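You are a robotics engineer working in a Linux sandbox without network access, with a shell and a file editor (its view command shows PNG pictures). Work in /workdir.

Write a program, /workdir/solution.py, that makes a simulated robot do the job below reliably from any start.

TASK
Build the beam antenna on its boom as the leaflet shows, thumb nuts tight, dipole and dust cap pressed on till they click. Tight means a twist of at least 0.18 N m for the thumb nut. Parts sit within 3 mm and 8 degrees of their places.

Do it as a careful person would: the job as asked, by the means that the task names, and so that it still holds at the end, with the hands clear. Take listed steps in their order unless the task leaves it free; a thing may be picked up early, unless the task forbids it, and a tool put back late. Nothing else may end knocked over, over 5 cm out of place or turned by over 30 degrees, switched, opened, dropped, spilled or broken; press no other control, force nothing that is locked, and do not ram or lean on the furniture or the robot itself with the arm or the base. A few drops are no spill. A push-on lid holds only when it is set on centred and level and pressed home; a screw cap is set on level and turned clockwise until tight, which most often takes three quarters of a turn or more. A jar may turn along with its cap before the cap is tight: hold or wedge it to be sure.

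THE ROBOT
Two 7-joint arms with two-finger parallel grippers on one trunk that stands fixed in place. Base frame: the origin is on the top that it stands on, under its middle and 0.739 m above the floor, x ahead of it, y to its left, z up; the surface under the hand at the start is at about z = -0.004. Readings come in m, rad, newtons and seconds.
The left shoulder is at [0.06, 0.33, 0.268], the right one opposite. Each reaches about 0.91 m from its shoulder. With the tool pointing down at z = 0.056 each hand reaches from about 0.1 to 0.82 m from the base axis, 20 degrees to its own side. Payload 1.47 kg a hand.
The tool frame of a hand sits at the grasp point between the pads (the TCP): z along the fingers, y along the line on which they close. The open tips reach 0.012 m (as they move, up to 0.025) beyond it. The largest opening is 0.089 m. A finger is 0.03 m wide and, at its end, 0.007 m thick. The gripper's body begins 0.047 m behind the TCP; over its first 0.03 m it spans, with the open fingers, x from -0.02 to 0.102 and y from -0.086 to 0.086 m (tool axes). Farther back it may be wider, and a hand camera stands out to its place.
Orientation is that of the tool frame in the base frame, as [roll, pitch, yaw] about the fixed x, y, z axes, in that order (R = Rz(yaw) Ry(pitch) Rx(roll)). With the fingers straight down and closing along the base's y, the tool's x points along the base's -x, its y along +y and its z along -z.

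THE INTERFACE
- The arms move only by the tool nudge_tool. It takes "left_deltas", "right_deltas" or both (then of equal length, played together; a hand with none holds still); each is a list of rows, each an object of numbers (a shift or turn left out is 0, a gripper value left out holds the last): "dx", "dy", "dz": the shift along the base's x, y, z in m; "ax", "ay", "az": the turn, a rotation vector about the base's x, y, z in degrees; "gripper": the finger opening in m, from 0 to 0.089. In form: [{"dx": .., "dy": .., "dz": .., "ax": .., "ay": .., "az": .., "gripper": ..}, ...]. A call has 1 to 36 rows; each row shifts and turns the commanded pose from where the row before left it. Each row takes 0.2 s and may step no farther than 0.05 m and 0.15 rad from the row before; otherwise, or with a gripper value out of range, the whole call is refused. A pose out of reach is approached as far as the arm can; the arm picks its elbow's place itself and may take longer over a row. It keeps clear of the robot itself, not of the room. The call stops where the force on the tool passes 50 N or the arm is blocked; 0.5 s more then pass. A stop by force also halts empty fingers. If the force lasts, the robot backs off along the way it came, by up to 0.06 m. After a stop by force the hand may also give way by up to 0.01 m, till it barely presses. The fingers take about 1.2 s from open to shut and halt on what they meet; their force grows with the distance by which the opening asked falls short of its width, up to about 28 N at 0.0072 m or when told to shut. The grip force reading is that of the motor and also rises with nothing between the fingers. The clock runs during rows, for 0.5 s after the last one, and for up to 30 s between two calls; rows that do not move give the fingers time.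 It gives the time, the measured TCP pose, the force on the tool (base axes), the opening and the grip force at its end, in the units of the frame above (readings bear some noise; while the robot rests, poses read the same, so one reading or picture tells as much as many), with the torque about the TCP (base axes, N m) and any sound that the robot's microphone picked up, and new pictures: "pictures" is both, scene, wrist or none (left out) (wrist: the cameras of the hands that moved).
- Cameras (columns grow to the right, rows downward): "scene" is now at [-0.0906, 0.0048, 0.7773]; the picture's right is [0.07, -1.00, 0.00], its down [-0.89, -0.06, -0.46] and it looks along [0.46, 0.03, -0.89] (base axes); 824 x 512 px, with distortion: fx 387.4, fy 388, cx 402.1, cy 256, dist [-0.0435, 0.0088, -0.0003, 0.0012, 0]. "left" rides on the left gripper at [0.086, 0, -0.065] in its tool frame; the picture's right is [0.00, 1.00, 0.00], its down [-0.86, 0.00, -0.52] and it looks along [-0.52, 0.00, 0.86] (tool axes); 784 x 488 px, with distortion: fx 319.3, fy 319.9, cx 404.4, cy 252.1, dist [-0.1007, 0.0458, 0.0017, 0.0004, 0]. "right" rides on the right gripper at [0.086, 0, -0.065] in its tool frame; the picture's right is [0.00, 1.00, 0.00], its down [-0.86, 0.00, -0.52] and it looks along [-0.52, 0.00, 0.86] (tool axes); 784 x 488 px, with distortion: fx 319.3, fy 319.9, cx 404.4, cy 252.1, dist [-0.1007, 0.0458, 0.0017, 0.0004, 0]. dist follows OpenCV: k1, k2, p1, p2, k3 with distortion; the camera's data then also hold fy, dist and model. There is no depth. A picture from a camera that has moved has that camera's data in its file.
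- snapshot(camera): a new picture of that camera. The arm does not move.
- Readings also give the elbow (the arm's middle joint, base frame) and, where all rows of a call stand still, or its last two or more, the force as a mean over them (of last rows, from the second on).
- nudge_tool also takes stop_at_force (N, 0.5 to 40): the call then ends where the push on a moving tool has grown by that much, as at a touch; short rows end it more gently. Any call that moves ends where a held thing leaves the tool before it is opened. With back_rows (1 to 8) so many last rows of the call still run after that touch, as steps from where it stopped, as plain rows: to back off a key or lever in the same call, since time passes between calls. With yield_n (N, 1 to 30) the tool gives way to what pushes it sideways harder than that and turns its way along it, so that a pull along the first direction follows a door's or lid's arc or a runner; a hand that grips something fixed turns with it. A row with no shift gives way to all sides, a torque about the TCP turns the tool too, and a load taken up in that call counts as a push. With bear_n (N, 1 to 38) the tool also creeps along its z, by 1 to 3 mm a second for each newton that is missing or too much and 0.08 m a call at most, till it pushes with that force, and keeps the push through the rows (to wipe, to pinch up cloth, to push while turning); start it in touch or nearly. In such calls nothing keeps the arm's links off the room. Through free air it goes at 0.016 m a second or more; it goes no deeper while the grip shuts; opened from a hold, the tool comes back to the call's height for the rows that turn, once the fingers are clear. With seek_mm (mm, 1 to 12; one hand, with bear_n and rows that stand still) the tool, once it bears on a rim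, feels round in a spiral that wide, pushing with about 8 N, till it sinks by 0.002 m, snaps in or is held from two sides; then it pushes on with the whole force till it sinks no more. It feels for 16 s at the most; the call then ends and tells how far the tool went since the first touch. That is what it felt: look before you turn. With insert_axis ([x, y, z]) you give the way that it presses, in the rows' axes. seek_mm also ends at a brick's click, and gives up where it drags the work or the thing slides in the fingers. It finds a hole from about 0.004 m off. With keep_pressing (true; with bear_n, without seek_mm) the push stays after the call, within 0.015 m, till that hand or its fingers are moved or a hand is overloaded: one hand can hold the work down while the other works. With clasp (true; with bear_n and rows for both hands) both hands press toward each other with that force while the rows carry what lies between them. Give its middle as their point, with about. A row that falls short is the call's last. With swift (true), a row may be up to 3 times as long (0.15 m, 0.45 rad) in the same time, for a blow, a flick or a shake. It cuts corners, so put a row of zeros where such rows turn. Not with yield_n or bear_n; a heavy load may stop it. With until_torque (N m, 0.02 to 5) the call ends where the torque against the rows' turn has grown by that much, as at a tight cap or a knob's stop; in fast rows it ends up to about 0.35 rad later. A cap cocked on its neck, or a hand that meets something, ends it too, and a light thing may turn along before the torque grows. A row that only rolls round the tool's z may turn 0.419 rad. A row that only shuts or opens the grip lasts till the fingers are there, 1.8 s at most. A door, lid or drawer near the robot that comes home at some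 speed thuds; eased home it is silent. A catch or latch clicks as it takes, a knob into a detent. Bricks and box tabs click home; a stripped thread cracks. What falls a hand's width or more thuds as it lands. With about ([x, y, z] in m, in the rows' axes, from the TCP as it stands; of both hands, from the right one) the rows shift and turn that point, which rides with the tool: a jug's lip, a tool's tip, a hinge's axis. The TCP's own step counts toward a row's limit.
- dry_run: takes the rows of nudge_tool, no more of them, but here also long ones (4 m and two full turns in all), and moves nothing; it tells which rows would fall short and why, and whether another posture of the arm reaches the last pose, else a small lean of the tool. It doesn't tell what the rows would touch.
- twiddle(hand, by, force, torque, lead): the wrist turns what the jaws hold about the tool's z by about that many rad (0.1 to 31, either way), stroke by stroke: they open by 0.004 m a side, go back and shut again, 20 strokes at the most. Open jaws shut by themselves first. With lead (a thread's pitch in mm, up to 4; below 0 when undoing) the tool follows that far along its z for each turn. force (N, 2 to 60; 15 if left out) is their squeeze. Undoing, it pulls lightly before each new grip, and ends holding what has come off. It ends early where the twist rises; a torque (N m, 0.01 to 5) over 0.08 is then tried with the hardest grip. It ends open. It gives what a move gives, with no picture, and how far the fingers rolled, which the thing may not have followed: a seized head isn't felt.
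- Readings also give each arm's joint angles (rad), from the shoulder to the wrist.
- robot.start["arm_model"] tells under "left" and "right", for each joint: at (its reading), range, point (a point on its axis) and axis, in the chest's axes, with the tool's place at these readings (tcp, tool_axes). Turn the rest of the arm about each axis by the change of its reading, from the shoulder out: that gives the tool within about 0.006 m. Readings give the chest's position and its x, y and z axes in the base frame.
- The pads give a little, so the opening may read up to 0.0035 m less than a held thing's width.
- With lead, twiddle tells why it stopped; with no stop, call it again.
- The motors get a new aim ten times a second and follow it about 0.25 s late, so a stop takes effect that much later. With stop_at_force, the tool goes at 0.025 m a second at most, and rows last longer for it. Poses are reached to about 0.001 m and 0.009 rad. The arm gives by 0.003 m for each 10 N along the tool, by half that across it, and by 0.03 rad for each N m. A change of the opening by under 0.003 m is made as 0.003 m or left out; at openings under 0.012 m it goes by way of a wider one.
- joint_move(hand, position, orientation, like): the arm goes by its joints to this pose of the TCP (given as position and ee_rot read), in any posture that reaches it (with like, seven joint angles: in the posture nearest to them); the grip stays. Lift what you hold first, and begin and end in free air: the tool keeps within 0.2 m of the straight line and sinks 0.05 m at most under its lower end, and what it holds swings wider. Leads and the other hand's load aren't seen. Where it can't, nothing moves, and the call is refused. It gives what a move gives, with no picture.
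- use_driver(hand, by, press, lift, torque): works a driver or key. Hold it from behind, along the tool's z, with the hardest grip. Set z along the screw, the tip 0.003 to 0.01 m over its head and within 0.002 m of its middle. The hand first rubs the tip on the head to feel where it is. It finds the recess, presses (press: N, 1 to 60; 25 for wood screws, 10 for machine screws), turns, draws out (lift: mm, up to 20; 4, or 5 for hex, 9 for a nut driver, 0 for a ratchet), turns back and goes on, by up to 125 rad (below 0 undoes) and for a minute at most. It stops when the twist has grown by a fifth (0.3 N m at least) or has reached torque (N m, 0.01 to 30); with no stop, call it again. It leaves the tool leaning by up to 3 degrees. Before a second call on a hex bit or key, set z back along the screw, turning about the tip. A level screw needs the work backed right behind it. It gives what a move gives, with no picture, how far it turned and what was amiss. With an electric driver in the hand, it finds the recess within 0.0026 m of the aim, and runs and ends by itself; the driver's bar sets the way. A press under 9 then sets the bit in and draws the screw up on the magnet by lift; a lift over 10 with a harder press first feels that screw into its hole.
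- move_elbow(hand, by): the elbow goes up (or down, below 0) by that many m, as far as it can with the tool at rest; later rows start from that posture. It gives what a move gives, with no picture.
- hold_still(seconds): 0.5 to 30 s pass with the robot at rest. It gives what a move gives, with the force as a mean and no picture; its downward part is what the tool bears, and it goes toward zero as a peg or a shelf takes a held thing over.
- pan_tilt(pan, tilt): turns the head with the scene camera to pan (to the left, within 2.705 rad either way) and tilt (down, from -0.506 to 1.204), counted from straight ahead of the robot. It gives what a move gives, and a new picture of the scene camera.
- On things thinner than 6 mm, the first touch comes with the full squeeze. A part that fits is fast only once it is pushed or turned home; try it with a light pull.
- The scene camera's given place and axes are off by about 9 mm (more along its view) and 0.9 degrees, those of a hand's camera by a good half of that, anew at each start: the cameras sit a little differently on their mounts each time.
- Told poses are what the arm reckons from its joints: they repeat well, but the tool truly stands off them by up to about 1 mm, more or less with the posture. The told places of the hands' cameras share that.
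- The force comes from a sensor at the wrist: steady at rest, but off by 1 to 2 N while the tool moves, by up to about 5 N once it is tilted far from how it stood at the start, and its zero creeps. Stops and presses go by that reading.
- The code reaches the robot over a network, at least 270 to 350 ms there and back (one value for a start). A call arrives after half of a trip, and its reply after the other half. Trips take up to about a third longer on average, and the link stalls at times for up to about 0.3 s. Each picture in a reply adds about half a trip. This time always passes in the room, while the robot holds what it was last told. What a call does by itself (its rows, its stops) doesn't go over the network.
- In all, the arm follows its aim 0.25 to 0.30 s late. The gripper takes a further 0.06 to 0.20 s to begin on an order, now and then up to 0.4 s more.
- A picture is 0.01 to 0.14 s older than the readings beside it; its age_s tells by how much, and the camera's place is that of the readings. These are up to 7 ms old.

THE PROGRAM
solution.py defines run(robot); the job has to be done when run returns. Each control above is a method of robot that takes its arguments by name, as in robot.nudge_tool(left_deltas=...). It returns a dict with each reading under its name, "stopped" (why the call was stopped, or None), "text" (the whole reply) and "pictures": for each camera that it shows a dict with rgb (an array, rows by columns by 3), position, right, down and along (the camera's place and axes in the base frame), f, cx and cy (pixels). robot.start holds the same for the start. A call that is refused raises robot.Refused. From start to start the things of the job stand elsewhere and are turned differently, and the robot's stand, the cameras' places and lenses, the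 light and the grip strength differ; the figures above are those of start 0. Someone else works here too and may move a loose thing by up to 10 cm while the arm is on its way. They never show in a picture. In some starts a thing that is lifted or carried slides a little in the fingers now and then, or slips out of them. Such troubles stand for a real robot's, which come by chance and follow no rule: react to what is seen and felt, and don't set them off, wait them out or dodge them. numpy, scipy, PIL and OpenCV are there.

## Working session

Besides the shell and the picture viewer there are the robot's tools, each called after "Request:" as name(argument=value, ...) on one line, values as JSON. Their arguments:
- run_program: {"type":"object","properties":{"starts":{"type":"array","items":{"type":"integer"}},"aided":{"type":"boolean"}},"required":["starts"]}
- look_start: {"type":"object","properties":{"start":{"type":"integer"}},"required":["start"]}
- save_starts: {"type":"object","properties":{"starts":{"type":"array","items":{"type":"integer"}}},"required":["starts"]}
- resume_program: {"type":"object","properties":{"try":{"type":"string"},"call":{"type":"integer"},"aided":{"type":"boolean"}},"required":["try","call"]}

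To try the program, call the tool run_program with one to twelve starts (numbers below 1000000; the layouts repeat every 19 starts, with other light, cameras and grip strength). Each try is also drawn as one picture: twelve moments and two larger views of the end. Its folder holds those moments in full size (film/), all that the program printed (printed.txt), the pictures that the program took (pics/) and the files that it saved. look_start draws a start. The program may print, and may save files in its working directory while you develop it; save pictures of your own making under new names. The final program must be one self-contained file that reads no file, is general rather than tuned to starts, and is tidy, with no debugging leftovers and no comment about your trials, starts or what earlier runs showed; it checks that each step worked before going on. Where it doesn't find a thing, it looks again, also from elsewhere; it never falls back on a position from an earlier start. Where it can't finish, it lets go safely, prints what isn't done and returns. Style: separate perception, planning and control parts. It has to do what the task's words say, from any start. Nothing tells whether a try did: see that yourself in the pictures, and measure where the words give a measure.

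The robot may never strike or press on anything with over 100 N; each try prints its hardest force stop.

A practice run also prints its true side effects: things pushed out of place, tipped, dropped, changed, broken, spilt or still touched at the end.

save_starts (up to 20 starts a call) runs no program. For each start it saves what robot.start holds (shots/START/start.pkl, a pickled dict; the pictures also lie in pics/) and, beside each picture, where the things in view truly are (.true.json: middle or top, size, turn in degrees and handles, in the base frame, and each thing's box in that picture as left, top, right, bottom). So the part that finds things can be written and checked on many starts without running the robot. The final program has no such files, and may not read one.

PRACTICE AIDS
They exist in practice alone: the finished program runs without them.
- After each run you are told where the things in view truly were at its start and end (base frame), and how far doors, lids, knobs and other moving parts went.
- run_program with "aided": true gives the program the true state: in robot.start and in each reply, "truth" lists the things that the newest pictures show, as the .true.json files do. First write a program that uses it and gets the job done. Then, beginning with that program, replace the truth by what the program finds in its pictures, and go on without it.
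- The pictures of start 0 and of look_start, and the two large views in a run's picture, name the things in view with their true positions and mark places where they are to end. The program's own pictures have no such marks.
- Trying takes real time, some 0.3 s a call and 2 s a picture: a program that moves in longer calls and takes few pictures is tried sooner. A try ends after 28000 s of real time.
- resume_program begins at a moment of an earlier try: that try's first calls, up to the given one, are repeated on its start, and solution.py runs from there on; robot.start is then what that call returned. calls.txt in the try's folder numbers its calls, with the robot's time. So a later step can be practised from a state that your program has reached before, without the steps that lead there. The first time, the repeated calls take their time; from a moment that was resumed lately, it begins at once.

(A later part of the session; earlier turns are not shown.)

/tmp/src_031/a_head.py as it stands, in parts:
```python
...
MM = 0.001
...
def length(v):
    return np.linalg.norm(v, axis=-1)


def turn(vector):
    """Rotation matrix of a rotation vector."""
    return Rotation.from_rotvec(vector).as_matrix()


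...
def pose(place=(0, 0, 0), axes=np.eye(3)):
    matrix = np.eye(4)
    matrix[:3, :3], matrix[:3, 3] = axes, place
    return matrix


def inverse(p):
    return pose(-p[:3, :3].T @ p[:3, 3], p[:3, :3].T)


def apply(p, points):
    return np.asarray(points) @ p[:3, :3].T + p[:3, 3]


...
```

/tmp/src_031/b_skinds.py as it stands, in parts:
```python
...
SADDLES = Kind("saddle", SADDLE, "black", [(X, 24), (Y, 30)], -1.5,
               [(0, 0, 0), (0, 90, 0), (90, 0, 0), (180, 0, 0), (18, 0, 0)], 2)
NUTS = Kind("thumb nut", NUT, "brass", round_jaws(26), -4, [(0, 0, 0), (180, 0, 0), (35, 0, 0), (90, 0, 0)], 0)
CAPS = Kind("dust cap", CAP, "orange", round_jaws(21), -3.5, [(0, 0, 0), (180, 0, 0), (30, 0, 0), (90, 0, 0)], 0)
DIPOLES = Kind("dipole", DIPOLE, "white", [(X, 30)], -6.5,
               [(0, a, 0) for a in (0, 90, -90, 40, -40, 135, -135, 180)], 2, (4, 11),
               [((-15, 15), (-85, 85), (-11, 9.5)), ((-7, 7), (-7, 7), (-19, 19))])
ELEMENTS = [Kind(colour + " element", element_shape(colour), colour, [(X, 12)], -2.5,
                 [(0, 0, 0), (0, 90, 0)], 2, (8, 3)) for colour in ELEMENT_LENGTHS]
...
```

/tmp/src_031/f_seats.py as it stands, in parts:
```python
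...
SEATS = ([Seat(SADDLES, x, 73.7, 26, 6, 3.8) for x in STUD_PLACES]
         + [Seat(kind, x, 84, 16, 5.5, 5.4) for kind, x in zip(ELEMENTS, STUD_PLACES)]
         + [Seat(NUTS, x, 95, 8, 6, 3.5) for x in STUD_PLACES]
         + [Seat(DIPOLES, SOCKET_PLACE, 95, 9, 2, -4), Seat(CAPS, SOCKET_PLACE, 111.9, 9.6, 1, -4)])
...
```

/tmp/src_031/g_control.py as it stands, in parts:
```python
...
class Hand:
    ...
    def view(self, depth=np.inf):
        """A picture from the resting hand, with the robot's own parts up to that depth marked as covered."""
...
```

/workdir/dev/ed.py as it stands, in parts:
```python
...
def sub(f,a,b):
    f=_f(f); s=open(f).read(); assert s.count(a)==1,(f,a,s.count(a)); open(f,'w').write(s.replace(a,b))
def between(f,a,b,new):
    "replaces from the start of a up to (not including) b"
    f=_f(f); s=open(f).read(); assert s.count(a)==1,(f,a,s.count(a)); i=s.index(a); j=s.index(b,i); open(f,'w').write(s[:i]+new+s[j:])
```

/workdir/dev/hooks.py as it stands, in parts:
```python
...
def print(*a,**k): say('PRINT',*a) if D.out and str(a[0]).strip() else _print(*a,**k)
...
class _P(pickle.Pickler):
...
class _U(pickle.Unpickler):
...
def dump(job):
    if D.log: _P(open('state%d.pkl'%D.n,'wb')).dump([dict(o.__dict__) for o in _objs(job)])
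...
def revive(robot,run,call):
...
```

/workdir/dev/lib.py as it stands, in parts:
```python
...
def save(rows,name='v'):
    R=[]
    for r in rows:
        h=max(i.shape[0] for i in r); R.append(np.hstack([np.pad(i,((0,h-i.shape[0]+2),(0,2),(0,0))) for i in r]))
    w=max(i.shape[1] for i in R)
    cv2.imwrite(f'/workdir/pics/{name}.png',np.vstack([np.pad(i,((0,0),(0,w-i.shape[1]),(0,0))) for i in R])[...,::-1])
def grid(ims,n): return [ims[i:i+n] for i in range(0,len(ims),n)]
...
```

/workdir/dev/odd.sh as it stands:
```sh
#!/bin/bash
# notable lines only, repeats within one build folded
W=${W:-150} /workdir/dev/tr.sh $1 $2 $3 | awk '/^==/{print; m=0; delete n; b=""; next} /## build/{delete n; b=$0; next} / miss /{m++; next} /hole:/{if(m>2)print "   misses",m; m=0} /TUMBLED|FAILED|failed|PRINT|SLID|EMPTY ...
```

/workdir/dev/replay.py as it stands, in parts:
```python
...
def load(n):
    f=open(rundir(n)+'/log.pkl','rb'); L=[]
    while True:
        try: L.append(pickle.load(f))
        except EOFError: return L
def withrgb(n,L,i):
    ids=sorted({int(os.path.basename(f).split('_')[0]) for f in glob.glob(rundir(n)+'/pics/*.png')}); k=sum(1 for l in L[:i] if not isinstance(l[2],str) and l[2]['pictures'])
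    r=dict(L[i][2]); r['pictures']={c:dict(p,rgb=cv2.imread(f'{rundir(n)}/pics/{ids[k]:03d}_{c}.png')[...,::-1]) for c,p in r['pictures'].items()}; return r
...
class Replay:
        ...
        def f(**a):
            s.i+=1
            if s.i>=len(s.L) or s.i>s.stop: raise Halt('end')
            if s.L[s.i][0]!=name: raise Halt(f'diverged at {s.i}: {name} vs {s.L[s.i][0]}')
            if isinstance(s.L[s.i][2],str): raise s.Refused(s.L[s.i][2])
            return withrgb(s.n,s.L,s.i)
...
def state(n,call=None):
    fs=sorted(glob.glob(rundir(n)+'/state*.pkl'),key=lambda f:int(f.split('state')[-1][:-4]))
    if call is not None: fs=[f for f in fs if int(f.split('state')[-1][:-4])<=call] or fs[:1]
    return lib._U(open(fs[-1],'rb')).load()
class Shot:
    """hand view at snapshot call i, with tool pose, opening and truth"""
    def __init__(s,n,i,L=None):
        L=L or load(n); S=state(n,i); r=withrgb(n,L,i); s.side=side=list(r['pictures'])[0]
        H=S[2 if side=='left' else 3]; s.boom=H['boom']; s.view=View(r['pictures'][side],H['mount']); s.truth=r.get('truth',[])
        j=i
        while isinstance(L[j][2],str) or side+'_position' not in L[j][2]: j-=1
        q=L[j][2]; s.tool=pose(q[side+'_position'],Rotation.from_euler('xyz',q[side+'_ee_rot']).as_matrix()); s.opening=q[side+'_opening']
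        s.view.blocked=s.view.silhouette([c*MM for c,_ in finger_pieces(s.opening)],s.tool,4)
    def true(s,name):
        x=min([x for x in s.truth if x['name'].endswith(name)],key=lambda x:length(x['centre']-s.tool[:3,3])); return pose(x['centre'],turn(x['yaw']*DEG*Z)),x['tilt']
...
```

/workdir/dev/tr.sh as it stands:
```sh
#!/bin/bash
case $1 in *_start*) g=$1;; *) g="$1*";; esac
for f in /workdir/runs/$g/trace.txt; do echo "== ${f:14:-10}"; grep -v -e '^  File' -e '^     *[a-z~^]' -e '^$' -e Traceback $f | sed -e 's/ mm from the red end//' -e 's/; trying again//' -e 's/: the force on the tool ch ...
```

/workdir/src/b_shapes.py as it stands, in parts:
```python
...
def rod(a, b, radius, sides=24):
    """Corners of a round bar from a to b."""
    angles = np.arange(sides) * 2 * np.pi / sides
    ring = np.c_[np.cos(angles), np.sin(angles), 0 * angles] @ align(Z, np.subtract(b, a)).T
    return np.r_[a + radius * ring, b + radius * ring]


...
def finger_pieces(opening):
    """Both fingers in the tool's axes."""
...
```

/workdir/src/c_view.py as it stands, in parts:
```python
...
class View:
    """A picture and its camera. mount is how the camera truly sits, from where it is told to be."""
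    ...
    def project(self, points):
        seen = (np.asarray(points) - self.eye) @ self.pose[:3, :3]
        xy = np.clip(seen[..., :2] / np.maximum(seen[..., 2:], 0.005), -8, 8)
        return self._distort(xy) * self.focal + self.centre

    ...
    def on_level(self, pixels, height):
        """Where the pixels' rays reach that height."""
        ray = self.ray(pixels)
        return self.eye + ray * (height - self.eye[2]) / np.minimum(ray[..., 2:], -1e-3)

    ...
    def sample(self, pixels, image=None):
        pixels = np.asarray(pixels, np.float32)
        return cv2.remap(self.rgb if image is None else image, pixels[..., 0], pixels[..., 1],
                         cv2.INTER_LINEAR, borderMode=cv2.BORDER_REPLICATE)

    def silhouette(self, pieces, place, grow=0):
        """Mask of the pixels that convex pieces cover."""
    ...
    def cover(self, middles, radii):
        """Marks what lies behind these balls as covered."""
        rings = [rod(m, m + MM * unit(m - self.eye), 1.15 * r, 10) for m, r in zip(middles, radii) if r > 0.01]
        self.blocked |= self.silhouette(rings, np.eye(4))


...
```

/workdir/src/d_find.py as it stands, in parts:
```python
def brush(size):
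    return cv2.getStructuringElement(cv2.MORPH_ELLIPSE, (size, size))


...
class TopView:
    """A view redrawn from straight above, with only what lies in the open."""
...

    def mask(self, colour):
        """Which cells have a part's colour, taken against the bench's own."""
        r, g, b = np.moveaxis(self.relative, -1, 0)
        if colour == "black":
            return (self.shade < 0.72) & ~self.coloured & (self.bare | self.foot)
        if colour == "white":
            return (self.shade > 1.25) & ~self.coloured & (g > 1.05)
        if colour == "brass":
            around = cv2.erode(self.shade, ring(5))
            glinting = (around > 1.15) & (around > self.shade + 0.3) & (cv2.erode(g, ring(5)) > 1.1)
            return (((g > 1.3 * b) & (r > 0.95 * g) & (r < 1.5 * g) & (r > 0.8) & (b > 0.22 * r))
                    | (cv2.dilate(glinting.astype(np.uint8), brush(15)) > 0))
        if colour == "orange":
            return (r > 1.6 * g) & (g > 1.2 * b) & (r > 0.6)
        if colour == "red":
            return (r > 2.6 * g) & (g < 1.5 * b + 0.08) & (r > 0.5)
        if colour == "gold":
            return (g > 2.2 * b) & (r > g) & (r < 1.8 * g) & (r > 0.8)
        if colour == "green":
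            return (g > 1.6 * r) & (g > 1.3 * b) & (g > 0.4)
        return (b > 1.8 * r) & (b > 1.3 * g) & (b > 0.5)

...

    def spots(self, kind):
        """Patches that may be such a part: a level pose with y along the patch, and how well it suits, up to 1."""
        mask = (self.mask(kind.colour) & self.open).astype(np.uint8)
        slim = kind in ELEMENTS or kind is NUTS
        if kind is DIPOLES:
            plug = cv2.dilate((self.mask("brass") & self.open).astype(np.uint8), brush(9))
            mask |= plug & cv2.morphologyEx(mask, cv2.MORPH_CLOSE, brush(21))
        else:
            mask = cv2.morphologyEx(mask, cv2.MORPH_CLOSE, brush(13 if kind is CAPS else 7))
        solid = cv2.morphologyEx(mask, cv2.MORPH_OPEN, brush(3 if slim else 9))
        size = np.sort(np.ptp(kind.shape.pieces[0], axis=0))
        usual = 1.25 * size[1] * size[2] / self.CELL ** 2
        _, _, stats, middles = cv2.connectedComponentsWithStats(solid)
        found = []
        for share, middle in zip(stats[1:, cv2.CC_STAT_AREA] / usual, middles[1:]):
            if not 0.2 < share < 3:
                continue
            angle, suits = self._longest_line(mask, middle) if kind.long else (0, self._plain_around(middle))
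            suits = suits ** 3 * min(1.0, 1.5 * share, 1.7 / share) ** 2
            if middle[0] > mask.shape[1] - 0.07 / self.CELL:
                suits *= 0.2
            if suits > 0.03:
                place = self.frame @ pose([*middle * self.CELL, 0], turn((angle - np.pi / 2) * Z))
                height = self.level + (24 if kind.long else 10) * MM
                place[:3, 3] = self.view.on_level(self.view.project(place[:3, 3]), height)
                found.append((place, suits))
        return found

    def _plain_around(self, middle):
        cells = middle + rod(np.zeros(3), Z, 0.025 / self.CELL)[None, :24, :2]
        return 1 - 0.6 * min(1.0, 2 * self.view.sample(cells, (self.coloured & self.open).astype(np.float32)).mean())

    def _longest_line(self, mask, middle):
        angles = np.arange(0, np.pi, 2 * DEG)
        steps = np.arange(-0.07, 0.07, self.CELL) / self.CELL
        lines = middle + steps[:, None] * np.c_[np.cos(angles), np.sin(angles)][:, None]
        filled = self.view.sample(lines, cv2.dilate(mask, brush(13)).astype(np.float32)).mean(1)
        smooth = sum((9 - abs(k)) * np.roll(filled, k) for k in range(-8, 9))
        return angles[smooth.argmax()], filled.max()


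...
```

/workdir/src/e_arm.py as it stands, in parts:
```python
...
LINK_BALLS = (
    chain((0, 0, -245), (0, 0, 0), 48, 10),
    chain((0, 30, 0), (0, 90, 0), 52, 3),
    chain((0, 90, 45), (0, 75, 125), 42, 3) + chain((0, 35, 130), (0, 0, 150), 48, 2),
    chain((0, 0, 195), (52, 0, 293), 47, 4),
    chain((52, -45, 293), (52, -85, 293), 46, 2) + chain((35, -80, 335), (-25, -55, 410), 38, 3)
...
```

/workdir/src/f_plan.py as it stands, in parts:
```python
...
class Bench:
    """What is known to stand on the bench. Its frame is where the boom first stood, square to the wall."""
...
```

Request:
run_program(starts=[201,202,209], aided=true)

```text
start 201: the program ran to its end; ended at 1881 s after 762 calls; force stops 0; side effects: none; picture: runs/033_start201/film.png
truly, at the start (base frame, m): element saddle middle [0.268, -0.238, 0.005], turned 2.0 degrees; red element middle [0.394, 0.289, 0.017], turned -61.0 degrees; element saddle middle [0.36, -0.589, 0.005], turned 37.0 degrees; gold element middle [0.356, 0.355, 0.017], turned -61.0 degrees; green element middle [0.412, 0.256, 0.017], turned -61.0 degrees; element saddle middle [0.191, -0.365, 0.005], turned 170.0 degrees; blue element middle [0.375, 0.322, 0.017], turned -61.0 degrees; thumb nut middle [0.468, -0.532, 0.002], turned -25.0 degrees; thumb nut middle [0.152, -0.173, 0.002], turned 156.0 degrees; thumb nut middle [0.456, -0.311, 0.01], turned 133.0 degrees; thumb nut middle [0.537, -0.362, 0.002], turned -32.0 degrees; loop dipole middle [0.435, 0.216, 0.025], turned -61.0 degrees; dust cap middle [0.266, -0.556, 0.002], turned -153.0 degrees; parts board middle [0.391, -0.404, -0.001], turned -88.0 degrees; element rest middle [0.398, 0.281, 0.005], turned -61.0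 degrees; antenna leaflet middle [0.611, -0.059, 0.127], turned -88.0 degrees
truly, at the end (base frame, m): element saddle middle [0.36, -0.149, 0.068], turned 92.0 degrees; red element middle [0.352, 0.09, 0.078], turned -88.0 degrees; element saddle middle [0.364, -0.235, 0.068], turned 92.0 degrees; gold element middle [0.357, -0.065, 0.078], turned -89.0 degrees; element saddle middle [0.357, -0.065, 0.068], turned -89.0 degrees; green element middle [0.36, -0.149, 0.078], turned -88.0 degrees; element saddle middle [0.351, 0.09, 0.068], turned -87.0 degrees; blue element middle [0.364, -0.234, 0.078], turned -87.0 degrees; thumb nut middle [0.361, -0.15, 0.089], turned 59.0 degrees; thumb nut middle [0.351, 0.09, 0.089], turned 101.0 degrees; thumb nut middle [0.357, -0.065, 0.089], turned 174.0 degrees; thumb nut middle [0.364, -0.235, 0.089], turned -36.0 degrees; loop dipole middle [0.354, 0.015, 0.089], turned -88.0 degrees; dust cap middle [0.354, 0.015, 0.106], turned -148.0 degrees; orange link plug middle [0.261, 0.577, 0.018], turned -88.0 degrees; white link plug middle [0.264, 0.517, 0.018], turned -88.0 degrees

start 202: the program ran to its end; ended at 1839 s after 781 calls; force stops 0; side effects: none; picture: runs/033_start202/film.png
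truly, at the start (base frame, m): element saddle middle [0.257, -0.188, 0.006], turned -48.0 degrees; red element middle [0.291, 0.397, 0.017], turned -58.0 degrees; element saddle middle [0.64, -0.147, 0.006], turned 30.0 degrees; gold element middle [0.251, 0.462, 0.017], turned -58.0 degrees; element saddle middle [0.24, -0.048, 0.006], turned -7.0 degrees; green element middle [0.311, 0.365, 0.017], turned -58.0 degrees; element saddle middle [0.358, -0.487, 0.006], turned -32.0 degrees; blue element middle [0.271, 0.429, 0.017], turned -58.0 degrees; thumb nut middle [0.306, -0.348, 0.002], turned -175.0 degrees; thumb nut middle [0.238, -0.131, 0.002], turned 62.0 degrees; thumb nut middle [0.493, -0.068, 0.002], turned -101.0 degrees; thumb nut middle [0.454, -0.408, 0.002], turned 38.0 degrees; loop dipole middle [0.335, 0.325, 0.026], turned -58.0 degrees; dust cap middle [0.475, -0.451, 0.003], turned 16.0 degrees; antenna boom middle [0.377, 0.03, 0.043], turned -85.0 degrees; parts board middle [0.428, -0.299, -0.001], turned -85.0 degrees
truly, at the end (base frame, m): element saddle middle [0.376, 0.038, 0.069], turned -85.0 degrees; red element middle [0.363, 0.193, 0.079], turned -84.0 degrees; element saddle middle [0.384, -0.047, 0.069], turned 95.0 degrees; gold element middle [0.377, 0.039, 0.079], turned -85.0 degrees; element saddle middle [0.362, 0.193, 0.069], turned -84.0 degrees; green element middle [0.383, -0.047, 0.079], turned -86.0 degrees; element saddle middle [0.392, -0.131, 0.069], turned 97.0 degrees; blue element middle [0.392, -0.13, 0.079], turned -84.0 degrees; thumb nut middle [0.384, -0.046, 0.09], turned 144.0 degrees; thumb nut middle [0.362, 0.193, 0.09], turned 122.0 degrees; thumb nut middle [0.376, 0.038, 0.09], turned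 -82.0 degrees; thumb nut middle [0.392, -0.131, 0.09], turned 62.0 degrees; loop dipole middle [0.369, 0.118, 0.09], turned -85.0 degrees; dust cap middle [0.369, 0.118, 0.107], turned 35.0 degrees; plan key middle [0.258, 0.554, 0.026], turned -85.0 degrees; steward radio middle [0.223, -0.716, 0.074], turned -82.0 degrees

start 209: the program ran to its end; ended at 2102 s after 877 calls; force stops 0; side effects: none; picture: runs/033_start209/film.png
truly, at the start (base frame, m): element saddle middle [0.216, 0.057, 0.004], turned 132.0 degrees; red element middle [0.308, 0.356, 0.015], turned -75.0 degrees; element saddle middle [0.383, -0.179, 0.005], turned 66.0 degrees; gold element middle [0.289, 0.429, 0.015], turned -75.0 degrees; element saddle middle [0.246, -0.425, 0.004], turned -128.0 degrees; green element middle [0.317, 0.319, 0.015], turned -75.0 degrees; element saddle middle [0.226, -0.348, 0.004], turned -26.0 degrees; blue element middle [0.298, 0.393, 0.015], turned -75.0 degrees; thumb nut middle [0.133, -0.145, 0.0], turned 118.0 degrees; thumb nut middle [0.17, -0.26, 0.0], turned 101.0 degrees; thumb nut middle [0.576, -0.236, 0.0], turned 118.0 degrees; thumb nut middle [0.511, -0.2, 0.0], turned 178.0 degrees; loop dipole middle [0.329, 0.275, 0.023], turned -75.0 degrees; dust cap middle [0.334, -0.464, 0.0], turned -11.0 degrees; element rest middle [0.31, 0.347, 0.003], turned -75.0 degrees; antenna boom middle [0.313, 0.019, 0.041], turned -82.0 degrees
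truly, at the end (base frame, m): element saddle middle [0.291, 0.181, 0.067], turned -82.0 degrees; red element middle [0.291, 0.181, 0.077], turned -82.0 degrees; element saddle middle [0.336, -0.141, 0.067], turned -81.0 degrees; gold element middle [0.313, 0.027, 0.077], turned -82.0 degrees; element saddle middle [0.324, -0.057, 0.067], turned -81.0 degrees; green element middle [0.325, -0.057, 0.077], turned -81.0 degrees; element saddle middle [0.312, 0.027, 0.067], turned -82.0 degrees; blue element middle [0.336, -0.141, 0.077], turned -82.0 degrees; thumb nut middle [0.291, 0.18, 0.088], turned 119.0 degrees; thumb nut middle [0.312, 0.027, 0.088], turned 41.0 degrees; thumb nut middle [0.336, -0.141, 0.088], turned 163.0 degrees; thumb nut middle [0.324, -0.057, 0.088], turned -138.0 degrees; loop dipole middle [0.301, 0.106, 0.088], turned -82.0 degrees; dust cap middle [0.301, 0.106, 0.105], turned 2.0 degrees; repeater antenna middle [0.326, 0.559, 0.039], turned -82.0 degrees; squelch knob middle [0.265, 0.611, 0.02], turned -82.0 degrees
```

```bash
cd /workdir && N=1 W=140 dev/odd.sh 033 | grep -v SLID | head -40; cat > dev/mk_tops.py <<'E'
# builds dev/tops/<run>.pkl: list of dict(call, TopView-light, truths)
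from replay import *
os.makedirs('/workdir/dev/tops',exist_ok=True)
for d in sorted(sum((glob.glob(f'/workdir/runs/{r}_start*') for r in sys.argv[1:]),[])):
    n=os.path.basename(d); L=load(n)
    sts=sorted(int(f.split('state')[-1][:-4]) for f in glob.glob(d+'/state*.pkl'))
    out=[]; jobs={}; rd={}
    for i,l in enumerate(L):
        if isinstance(l[2],str): continue
        rd.update({k:v for k,v in l[2].items() if k!='pictures'})
        if l[0]!='snapshot' or l[1]['camera']=='scene' or rd[l[1]['camera']+'_opening']<0.08: continue
        st=max([s for s in sts if s<=i] or sts[:1])
        if sts.index(st)>3: break
        if st not in jobs:
            R=Replay(n,10**9); jobs[st]=revive(R,n,st)
        j=jobs[st]; j.link.readings.update(rd); j.link.robot.i=i-2
        h=j.hands[l[1]['camera']=='right']; v=h.view()
        t=TopView(v,j.scout.bench); v.rgb=v.rgb.round().astype(np.uint8)
        out.append(dict(n=n,i=i,view=v.__dict__,bench={k:x for k,x in j.scout.bench.__dict__.items() if k not in('clutter',)},truth=l[2].get('truth',[])))
    lib._P(open(f'/workdir/dev/tops/{n}.pkl','wb')).dump(out); print(n,len(out),end='; ',flush=True)
E
cd dev; (python mk_tops.py 027 033 > /tmp/a.txt 2>&1 & python mk_tops.py 028 031 > /tmp/b.txt 2>&1; wait); cat /tmp/a.txt /tmp/b.txt
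```

```text
== 033_start201
 56 94 ## build saddle 31
242 416 ## build red element 31
284 485 ## build gold element 186
325 554 ## build green element 271
409 694 ## build thumb nut 31
424 728 > {'stop_at_force': 4} z22.7 F [-0.8, 0.5, 0.0] stopped in row 11 (right hand) TOUCH
428 734 PRINT the hand met something beside the thumb nut
707 1786 ## build dust cap 106
762 1881 PRINT The antenna is built.
762 1881 END cpu 76
== 033_start202
268 424 ## build gold element 186
349 554 ## build blue element 356
679 1682 ## build dust cap 106
743 1782 ## press_home right dust cap 106 mm fr
781 1838 PRINT The antenna is built.
781 1838 END cpu 70
== 033_start209
 56 92 ## build saddle 31
 63 105 identify saddle [383.3 -179.6 5.6 | -42.9 90.0 56.7] 0.68 err [ 0.3 -0.6 0.6] yaw 66.0 tilt 90
 76 130 ## pass_on right
 89 154 > {} z171.5 F [0.2, -0.7, 0.1] heard: thud | stopped in row 1 (left hand): the held thing left the tool
 98 168 PRINT the saddle slipped out of the fingers
120 204 EMPTY saddle [363.4 50.7 2.8 | 0.0 0.0 0.0]
265 446 ## build saddle 356
273 458 identify saddle [456.8 -16.6 4.5 | -180.0 0.0 -113.3] 0.74 err [ 42.8 -19.6 -7.5] yaw -11.0 tilt 52
285 480 ## pass_on right
302 510 ## put_down left
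303 510 REFUSED joint_move was refused: it found no way there; nothing moved
361 618 ## build red element 31
481 821 ## build blue element 356
819 2004 ## build dust cap 106
877 2102 PRINT The antenna is built.
877 2102 END cpu 86
027_start57 70; 027_start58 30; 027_start60 27; 027_start61 26; 027_start62 28; 027_start64 26; 027_start65 27; 027_start67 32; 027_start71 26; 027_start73 26; 027_start74 42; 027_start75 35; 033_start201 29; 033_start202 27; 033_start209 36; 028_start102 27; 028_start105 29; 028_start121 26; 028_start78 30; 028_start82 34; 028_start83 27; 028_start85 26; 028_start86 28; 028_start87 28; 028_start88 26; 028_start89 32; 028_start91 26; 031_start106 31; 031_start107 26; 031_start76 40; 031_start77 26; 031_start79 29; 031_start80 26; 031_start81 26; 031_start84 28; 031_start90 26; 031_start92 29; 031_start93 26; 031_start94 30; 
```

```bash
cd /workdir/dev && cat > tops.py <<'E'
from replay import *
def mkview(d):
    v=View.__new__(View); v.__dict__.update(d); v.rgb=v.rgb.astype(np.float32); return v
def mkbench(d):
    b=Bench.__new__(Bench); b.__dict__.update(d); b.clutter=False; return b
def items(pat='*'):
    for f in sorted(glob.glob(f'/workdir/dev/tops/{pat}.pkl')):
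        for it in lib._U(open(f,'rb')).load(): yield it
def fromfile(run,k,S):
    f=glob.glob(f'/workdir/runs/{run}/pics/{int(k):03d}_*.png')[0]; p=json.load(open(f[:-3]+'json')); p['rgb']=cv2.imread(f)[...,::-1]
    side='left' if 'left' in f else 'right'; H=S[2 if side=='left' else 3]; v=View(p,H['mount'])
    tool=v.told@inverse(H['told_camera']); v.blocked=v.silhouette([c*MM for c,_ in finger_pieces(0.089)],tool,4)
    for s in S[1]['shoulders']:
        c=np.array(LINK_BALLS[0])*MM; v.cover(c[:,:3]+s,c[:,3])
    v.tool=tool
    return v
if __name__=='__main__':
    S=state('033_start209',0); out=[]
    for f in sorted(glob.glob('/workdir/runs/032_start209/pics/*.png')):
        k=int(os.path.basename(f)[:3])
        if 'scene' in f or k<131 or k in(145,215,220,225,231,247,260,263,268,274,292,350,354,359,366,385): continue
        v=fromfile('032_start209',k,S); v.rgb=v.rgb.round().astype(np.uint8)
        T=[[0.216,0.057,0.004]]+([[0.246,-0.425,0.004]] if k<260 else [])+([[0.226,-0.348,0.004]] if k<215 else [])+([[0.488,0.33,0.004]] if k<145 else [[0.472,0.404,0.004]] if k<350 else [])
        out.append(dict(n='032_start209',i=k,view=v.__dict__,bench={a:b for a,b in S[1].items() if a!='clutter'},truth=[dict(name='element saddle',centre=t) for t in T]))
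    lib._P(open('/workdir/dev/tops/032_start209.pkl','wb')).dump(out)
E
python tops.py; cat > t_tops0.py <<'E'
from tops import *
ims=[]
for it in items('032*'):
    if it['i'] not in (131,136,154,163,296,465,470,474,528,556,613,744): continue
    v=mkview(it['view']); b=mkbench(it['bench']); t=TopView(v,b)
    im=np.clip(t.shade*150,0,255).astype(np.uint8)[...,None].repeat(3,2); im[~t.open]=im[~t.open]*[.5,.5,1]+[0,0,0]; im[~t.open,2]=120; im[t.open&~t.bare,1]=120
    m=(t.mask('black')&t.open).astype(np.uint8); im[(m-cv2.erode(m,brush(3)))>0]=(255,0,0)
    for p,s in t.spots(SADDLES):
        c=apply(inverse(t.frame),p[:3,3])[:2]/t.CELL; cv2.circle(im,tuple(c.astype(int)),3,(0,255,0),-1); cv2.putText(im,'%.2f'%s,tuple(c.astype(int)+4),0,.4,(255,255,0))
    c=(apply(inverse(t.frame),v.on_level(v.centre,0))[:2]/t.CELL).astype(int)
    im=np.pad(im,((200,200),(200,200),(0,0)))[c[1]+50:c[1]+350,c[0]+30:c[0]+370].copy(); cv2.putText(im,str(it['i']),(3,14),0,.5,(255,255,0)); ims.append(im)
save(grid(ims,4))
E
python t_tops0.py
```

```text
(no output)
```

View /workdir/pics/v.png

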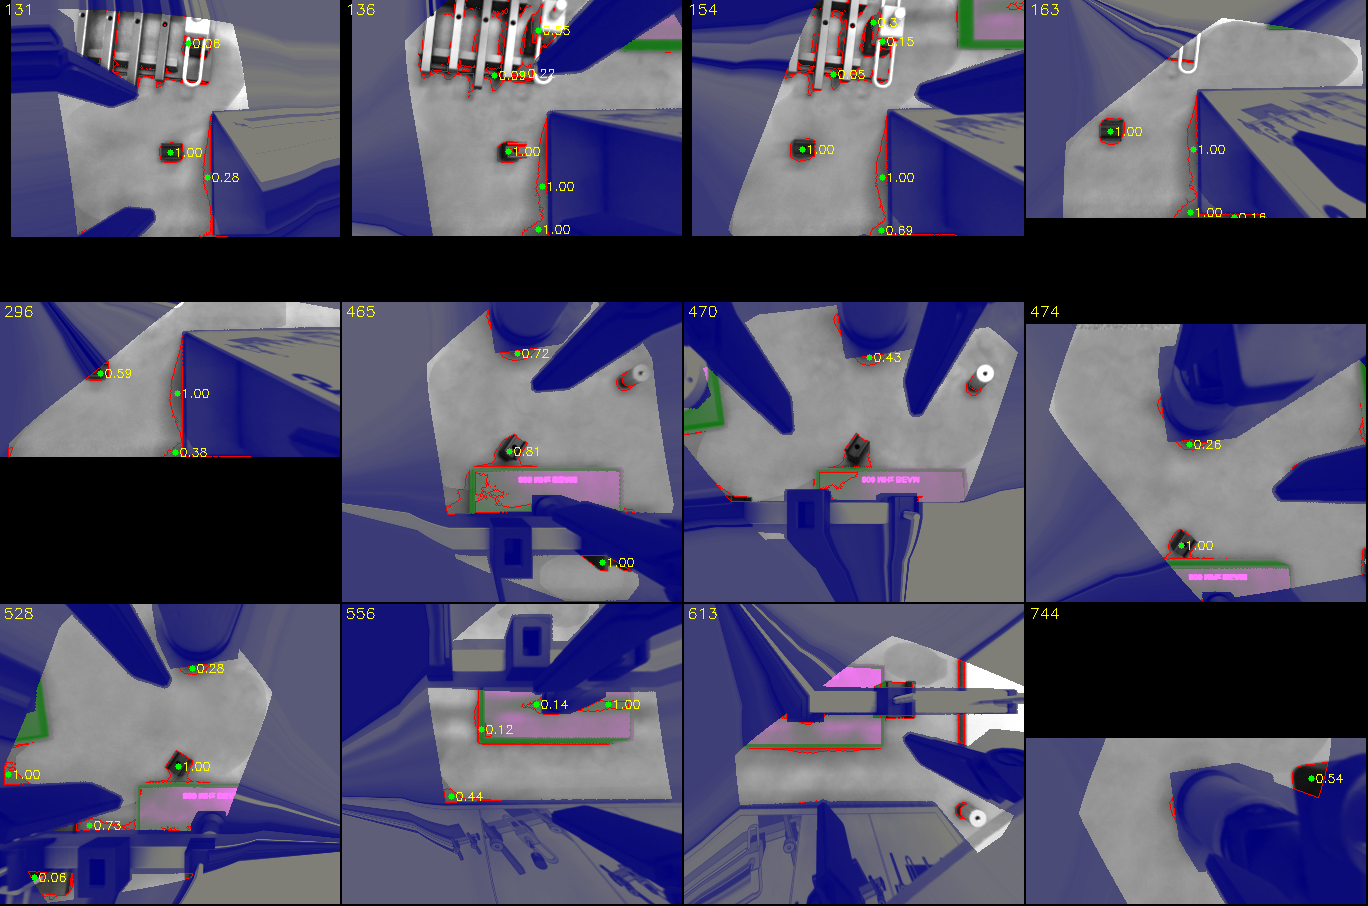

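```bash
cd /workdir/dev && cat > mk_tops2.py <<'E'
from tops import *
out=[]
for it in items():
    v=mkview(it['view']); b=mkbench(it['bench'])
    if it['n'].startswith('032'): b.built=SEATS[:(it['i']>247)+(it['i']>292)+(it['i']>385)]
    t=TopView(v,b)
    T=[np.array(x['centre']) for x in it['truth'] if x['name'].endswith('saddle') and x['centre'][2]<b.level+0.04]
    vis=[]
    for p in T:
        c=apply(inverse(t.frame),v.on_level(v.project(p),t.frame[2,3]))[:2]/t.CELL
        vis.append(v.sample(c+np.array([[(0,0),(6,0),(-6,0),(0,6),(0,-6)]]),t.open.astype(np.float32)).mean())
    d=dict(t.__dict__); v.rgb=None; d['view']=v.__dict__
    ys,xs=np.nonzero(t.open)
    for k in('relative','shade'): d[k]=d[k].astype(np.float16)
    pickle.dump((it['n'],it['i'],d,T,vis,[s.tolist() for s in b.shoulders]),open(f"/tmp/tops/{it['n']}_{it['i']}.pkl",'wb'))
E
mkdir -p /tmp/tops; time python mk_tops2.py; du -sh /tmp/tops; cat > t_tops.py <<'E'
from tops import *
def alltops(pat='*'):
    for f in sorted(glob.glob(f'/tmp/tops/{pat}.pkl')):
        n,i,d,T,vis,sh=pickle.load(open(f,'rb')); t=TopView.__new__(TopView); t.__dict__.update(d); v=View.__new__(View); v.__dict__.update(d['view']); t.view=v
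        t.relative=t.relative.astype(np.float32); t.shade=t.shade.astype(np.float32)
        yield n,i,t,T,vis,np.array(sh)
def crop(t,p,txt):
    im=np.clip(t.relative*130,0,255).astype(np.uint8); im[~t.open,2]=160
    c=(apply(inverse(t.frame),p)[:2]/t.CELL).astype(int)
    im=np.pad(im,((200,200),(200,200),(0,0)))[c[1]+150:c[1]+250,c[0]+140:c[0]+260].copy()
    for k,s in enumerate(txt.split()): cv2.putText(im,s,(1,10+85*k),0,.33,(255,255,0))
    return im
def evaluate(f,pat='*'):
    tr,fa=[],[]
    for n,i,t,T,vis,sh in alltops(pat):
        S=[(p,s) for p,s in f(t) if length((p[:3,3]-sh)[:,:2]).min()>0.068]
        for p,w in zip(T,vis):
            if w<0.55: continue
            m=[(s,length((q[:3,3]-p)[:2])) for q,s in S if length((q[:3,3]-p)[:2])<0.02]
            s,e=max(m,default=(0,np.nan)); tr.append((s,e,w,crop(t,p,f'{n[9:]}:{i} {s:.2f}') if s<.7 else None))
        for q,s in S:
            if not any(length((q[:3,3]-p)[:2])<0.03 for p in T): fa.append((s,crop(t,q[:3,3],f'{n[9:]}:{i} {s:.2f}') if s>.2 else None))
    a=np.array([x[:3] for x in tr]); b=np.array([x[0] for x in fa])
    print('true',len(a),'below',[(th,int((a[:,0]<th).sum())) for th in(.03,.1,.3,.5,.8)],'err',np.nanpercentile(a[:,1],[50,90,99])*1000)
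    print('false above',[(th,int((b>th).sum())) for th in(.03,.1,.3,.5,.8)])
    tr=sorted([x for x in tr if x[3] is not None],key=lambda x:x[0]); fa=sorted([x for x in fa if x[1] is not None],key=lambda x:-x[0])
    save(grid([x[3] for x in tr[:48]],12)+grid([x[1] for x in fa[:48]],12))
if __name__=='__main__': evaluate(lambda t:t.spots(SADDLES),*sys.argv[1:])
E
time python t_tops.py
```

```text
6.4G	/tmp/tops
true 1709 below [(0.03, 19), (0.1, 19), (0.3, 19), (0.5, 40), (0.8, 225)] err [ 3.46  8.19 14.51]
false above [(0.03, 2282), (0.1, 2034), (0.3, 1390), (0.5, 985), (0.8, 635)]
real	2m30.469s
user	2m26.531s
sys	0m3.103s

real	0m22.692s
user	0m17.755s
sys	0m3.914s
```

View /workdir/pics/v.png

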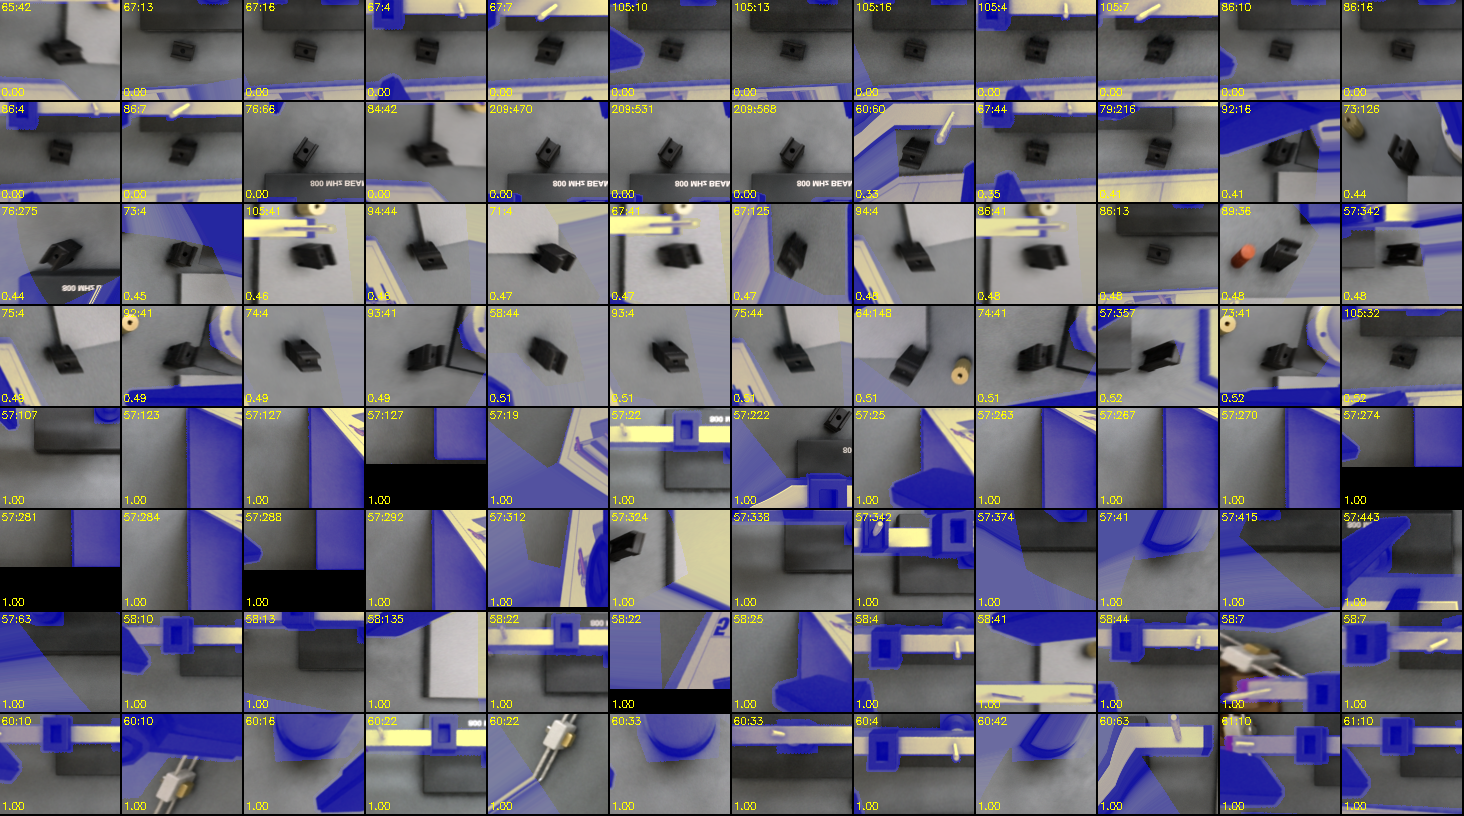

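```bash
cd /workdir/dev && cat > t_dark.py <<'E'
from t_tops import *
def dark_spots(self):
    light = np.log(self.relative.max(-1) + 0.05)
    depth = cv2.morphologyEx(cv2.morphologyEx(np.where(self.open, light, 0), cv2.MORPH_OPEN, brush(5)), cv2.MORPH_CLOSE, brush(7))
    depth = cv2.GaussianBlur(cv2.morphologyEx(depth, cv2.MORPH_BLACKHAT, np.ones((31, 31))), (0, 0), 5)
    rows, columns = np.nonzero((depth > 0.12) & (depth == cv2.dilate(depth, np.ones((15, 15)))) & self.open)
    spokes = rod(np.zeros(3), Z, 1)[:24, None, :2]
    found = []
    for middle in np.c_[columns, rows]:
        cells = middle + spokes * np.arange(24)[:, None]
        values, known = self.view.sample(cells, light), self.view.sample(cells, (self.open & ~self.coloured).astype(np.uint8))
        inside = np.median(values[:, 2:7])
        rise = np.minimum(values[:, 8:] - values[:, 5:-3], 0.6 * (values[:, 8:] - inside)) * np.minimum.accumulate(known[:, 4:], 1)[:, 4:]
        sharp = np.clip((rise.max(1) - 0.07) / 0.12, 0, 1)
        suits = sharp.mean()
        suits = np.clip((suits - 0.4) / 0.5, 0, 1) ** 2
        if suits > 0.03:
            place = self.frame @ pose([*middle * self.CELL, 0])
            place[:3, 3] = self.view.on_level(self.view.project(place[:3, 3]), self.level + 10 * MM)
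            found.append((place, suits))
    return found
evaluate(dark_spots,*sys.argv[1:])
E
time python t_dark.py
```

```text
true 1709 below [(0.03, 4), (0.1, 4), (0.3, 18), (0.5, 59), (0.8, 98)] err [ 6.38 13.81 17.02]
false above [(0.03, 5963), (0.1, 4623), (0.3, 2025), (0.5, 982), (0.8, 384)]
real	0m57.971s
user	0m51.259s
sys	0m5.640s
```

View /workdir/pics/v.png

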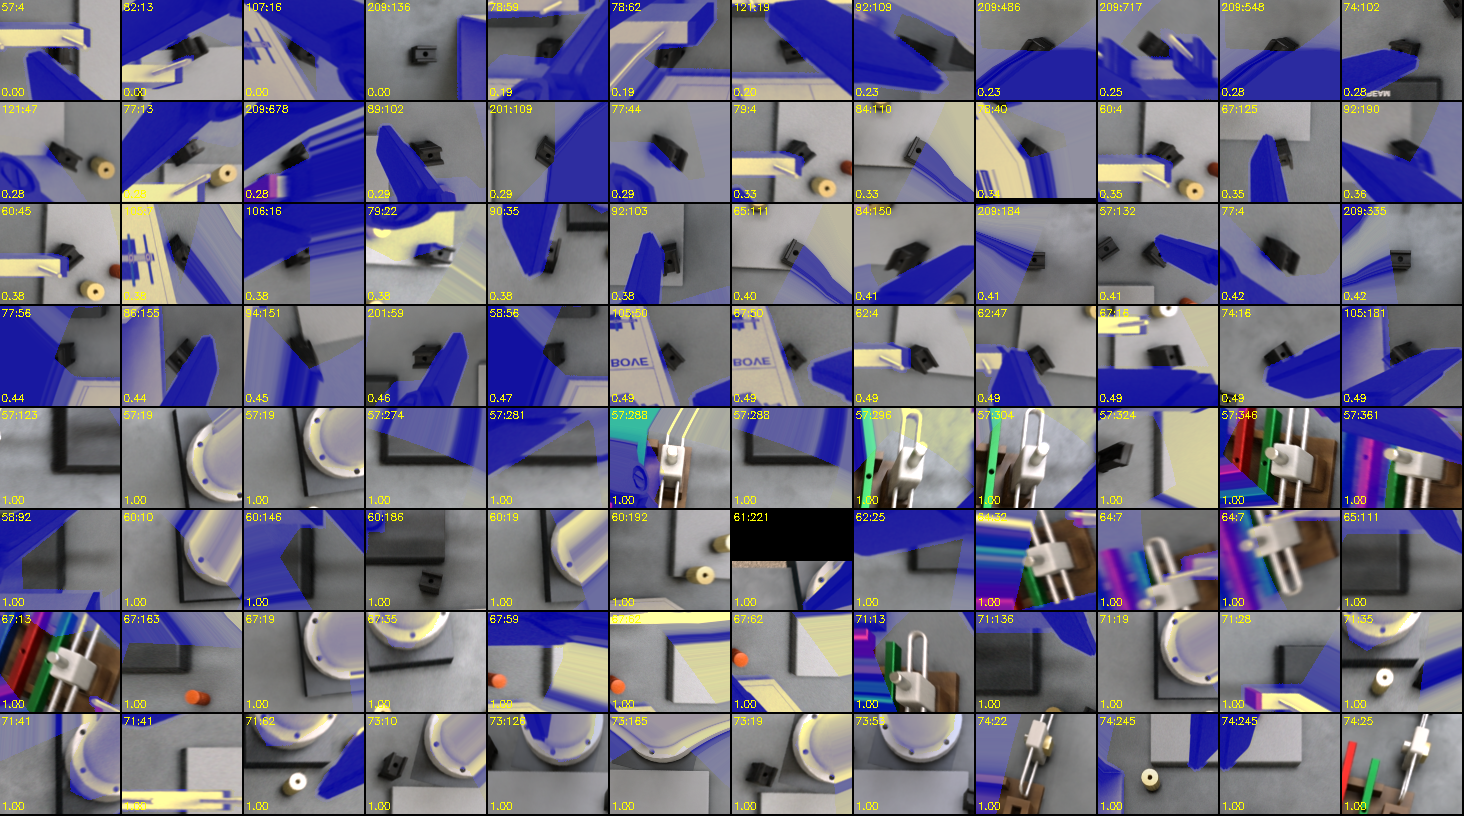

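```bash
cd /workdir/dev && cat > /tmp/e.py <<'E'
import sys; sys.path.insert(0,'/workdir/dev')
from ed import *
sub('d_find','''        if colour == "black":
            return (self.shade < 0.72) & ~self.coloured & (self.bare | self.foot)
''','''        if colour == "black":
            return (self.shade < darker_than) & ~self.coloured & (self.bare | self.foot)
''')
sub('d_find','def mask(self, colour):','def mask(self, colour, darker_than=0.72):')
between('d_find','    def spots(self, kind):','    def _plain_around','''    def spots(self, kind):
        """Patches that may be such a part: a level pose with y along the patch, and how well it suits, up to 1."""
        shades = (0.72, 0.58, 0.45) if kind.colour == "black" else (None,)
        patches = [patch for shade in shades for patch in self._patches(kind, self.mask(kind.colour, shade))]
        found = []
        for place, suits in sorted(patches, key=lambda patch: -patch[1]):
            if all(length(place[:3, 3] - better[:3, 3]) > 0.018 for better, _ in found):
                found.append((place, suits))
        return found

    def _patches(self, kind, mask):
        mask = (mask & self.open).astype(np.uint8)
        slim = kind in ELEMENTS or kind is NUTS
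        if kind is DIPOLES:
            plug = cv2.dilate((self.mask("brass") & self.open).astype(np.uint8), brush(9))
            mask |= plug & cv2.morphologyEx(mask, cv2.MORPH_CLOSE, brush(21))
        else:
            mask = cv2.morphologyEx(mask, cv2.MORPH_CLOSE, brush(13 if kind is CAPS else 7))
        solid = cv2.morphologyEx(mask, cv2.MORPH_OPEN, brush(3 if slim else 9))
        size = np.sort(np.ptp(kind.shape.pieces[0], axis=0))
        usual = 1.25 * size[1] * size[2] / self.CELL ** 2
        _, _, stats, middles = cv2.connectedComponentsWithStats(solid)
        for share, middle in zip(stats[1:, cv2.CC_STAT_AREA] / usual, middles[1:]):
            if not 0.2 < share < 3:
                continue
            angle, suits = self._longest_line(mask, middle) if kind.long else (0, self._plain_around(middle))
            suits = suits ** 3 * min(1.0, 1.5 * share, 1.7 / share) ** 2
            if kind.colour == "black":
                suits *= self._sharp_around(middle)
            if middle[0] > mask.shape[1] - 0.07 / self.CELL:
                suits *= 0.2
            if suits > 0.03:
                place = self.frame @ pose([*middle * self.CELL, 0], turn((angle - np.pi / 2) * Z))
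                height = self.level + (24 if kind.long else 10) * MM
                place[:3, 3] = self.view.on_level(self.view.project(place[:3, 3]), height)
                yield place, suits

    def _sharp_around(self, middle):
        """How surely a dark patch has a sharp rim on all sides, which a shadow has not."""
        cells = middle + rod(np.zeros(3), Z, 1)[:24, None, :2] * np.arange(24)[:, None]
        light = np.log(self.view.sample(cells, self.relative).mean(-1) + 0.05)
        shown = np.minimum.accumulate(self.view.sample(cells, self.open.astype(np.uint8)), 1)
        inside = np.percentile(light[:, 2:6], 70)
        rise = np.minimum(light[:, 8:] - light[:, 5:-3], 0.6 * (light[:, 8:] - inside)) * shown[:, 8:]
        sharp = np.clip((rise.max(1) - 0.07) / 0.12, 0.3 * (1 - shown[:, 14]), 1)
        return np.interp(sharp.mean(), (0.45, 0.9), (0, 1)) ** 2

''')
E
cat ed.py; python /tmp/e.py; grep -n "_plain_around" ../src/d_find.py; time python t_tops.py
```

```text
def _f(f): return '/workdir/'+(f if '/' in f else 'src/'+f+'.py')
def sub(f,a,b):
    f=_f(f); s=open(f).read(); assert s.count(a)==1,(f,a,s.count(a)); open(f,'w').write(s.replace(a,b))
def between(f,a,b,new):
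    "replaces from the start of a up to (not including) b"
    f=_f(f); s=open(f).read(); assert s.count(a)==1,(f,a,s.count(a)); i=s.index(a); j=s.index(b,i); open(f,'w').write(s[:i]+new+s[j:])
90:            angle, suits = self._longest_line(mask, middle) if kind.long else (0, self._plain_around(middle))
112:    def _plain_around(self, middle):
true 1709 below [(0.03, 0), (0.1, 1), (0.3, 10), (0.5, 48), (0.8, 152)] err [ 3.32  8.63 15.05]
false above [(0.03, 577), (0.1, 353), (0.3, 145), (0.5, 91), (0.8, 35)]
real	0m23.786s
user	0m21.369s
sys	0m1.497s
```

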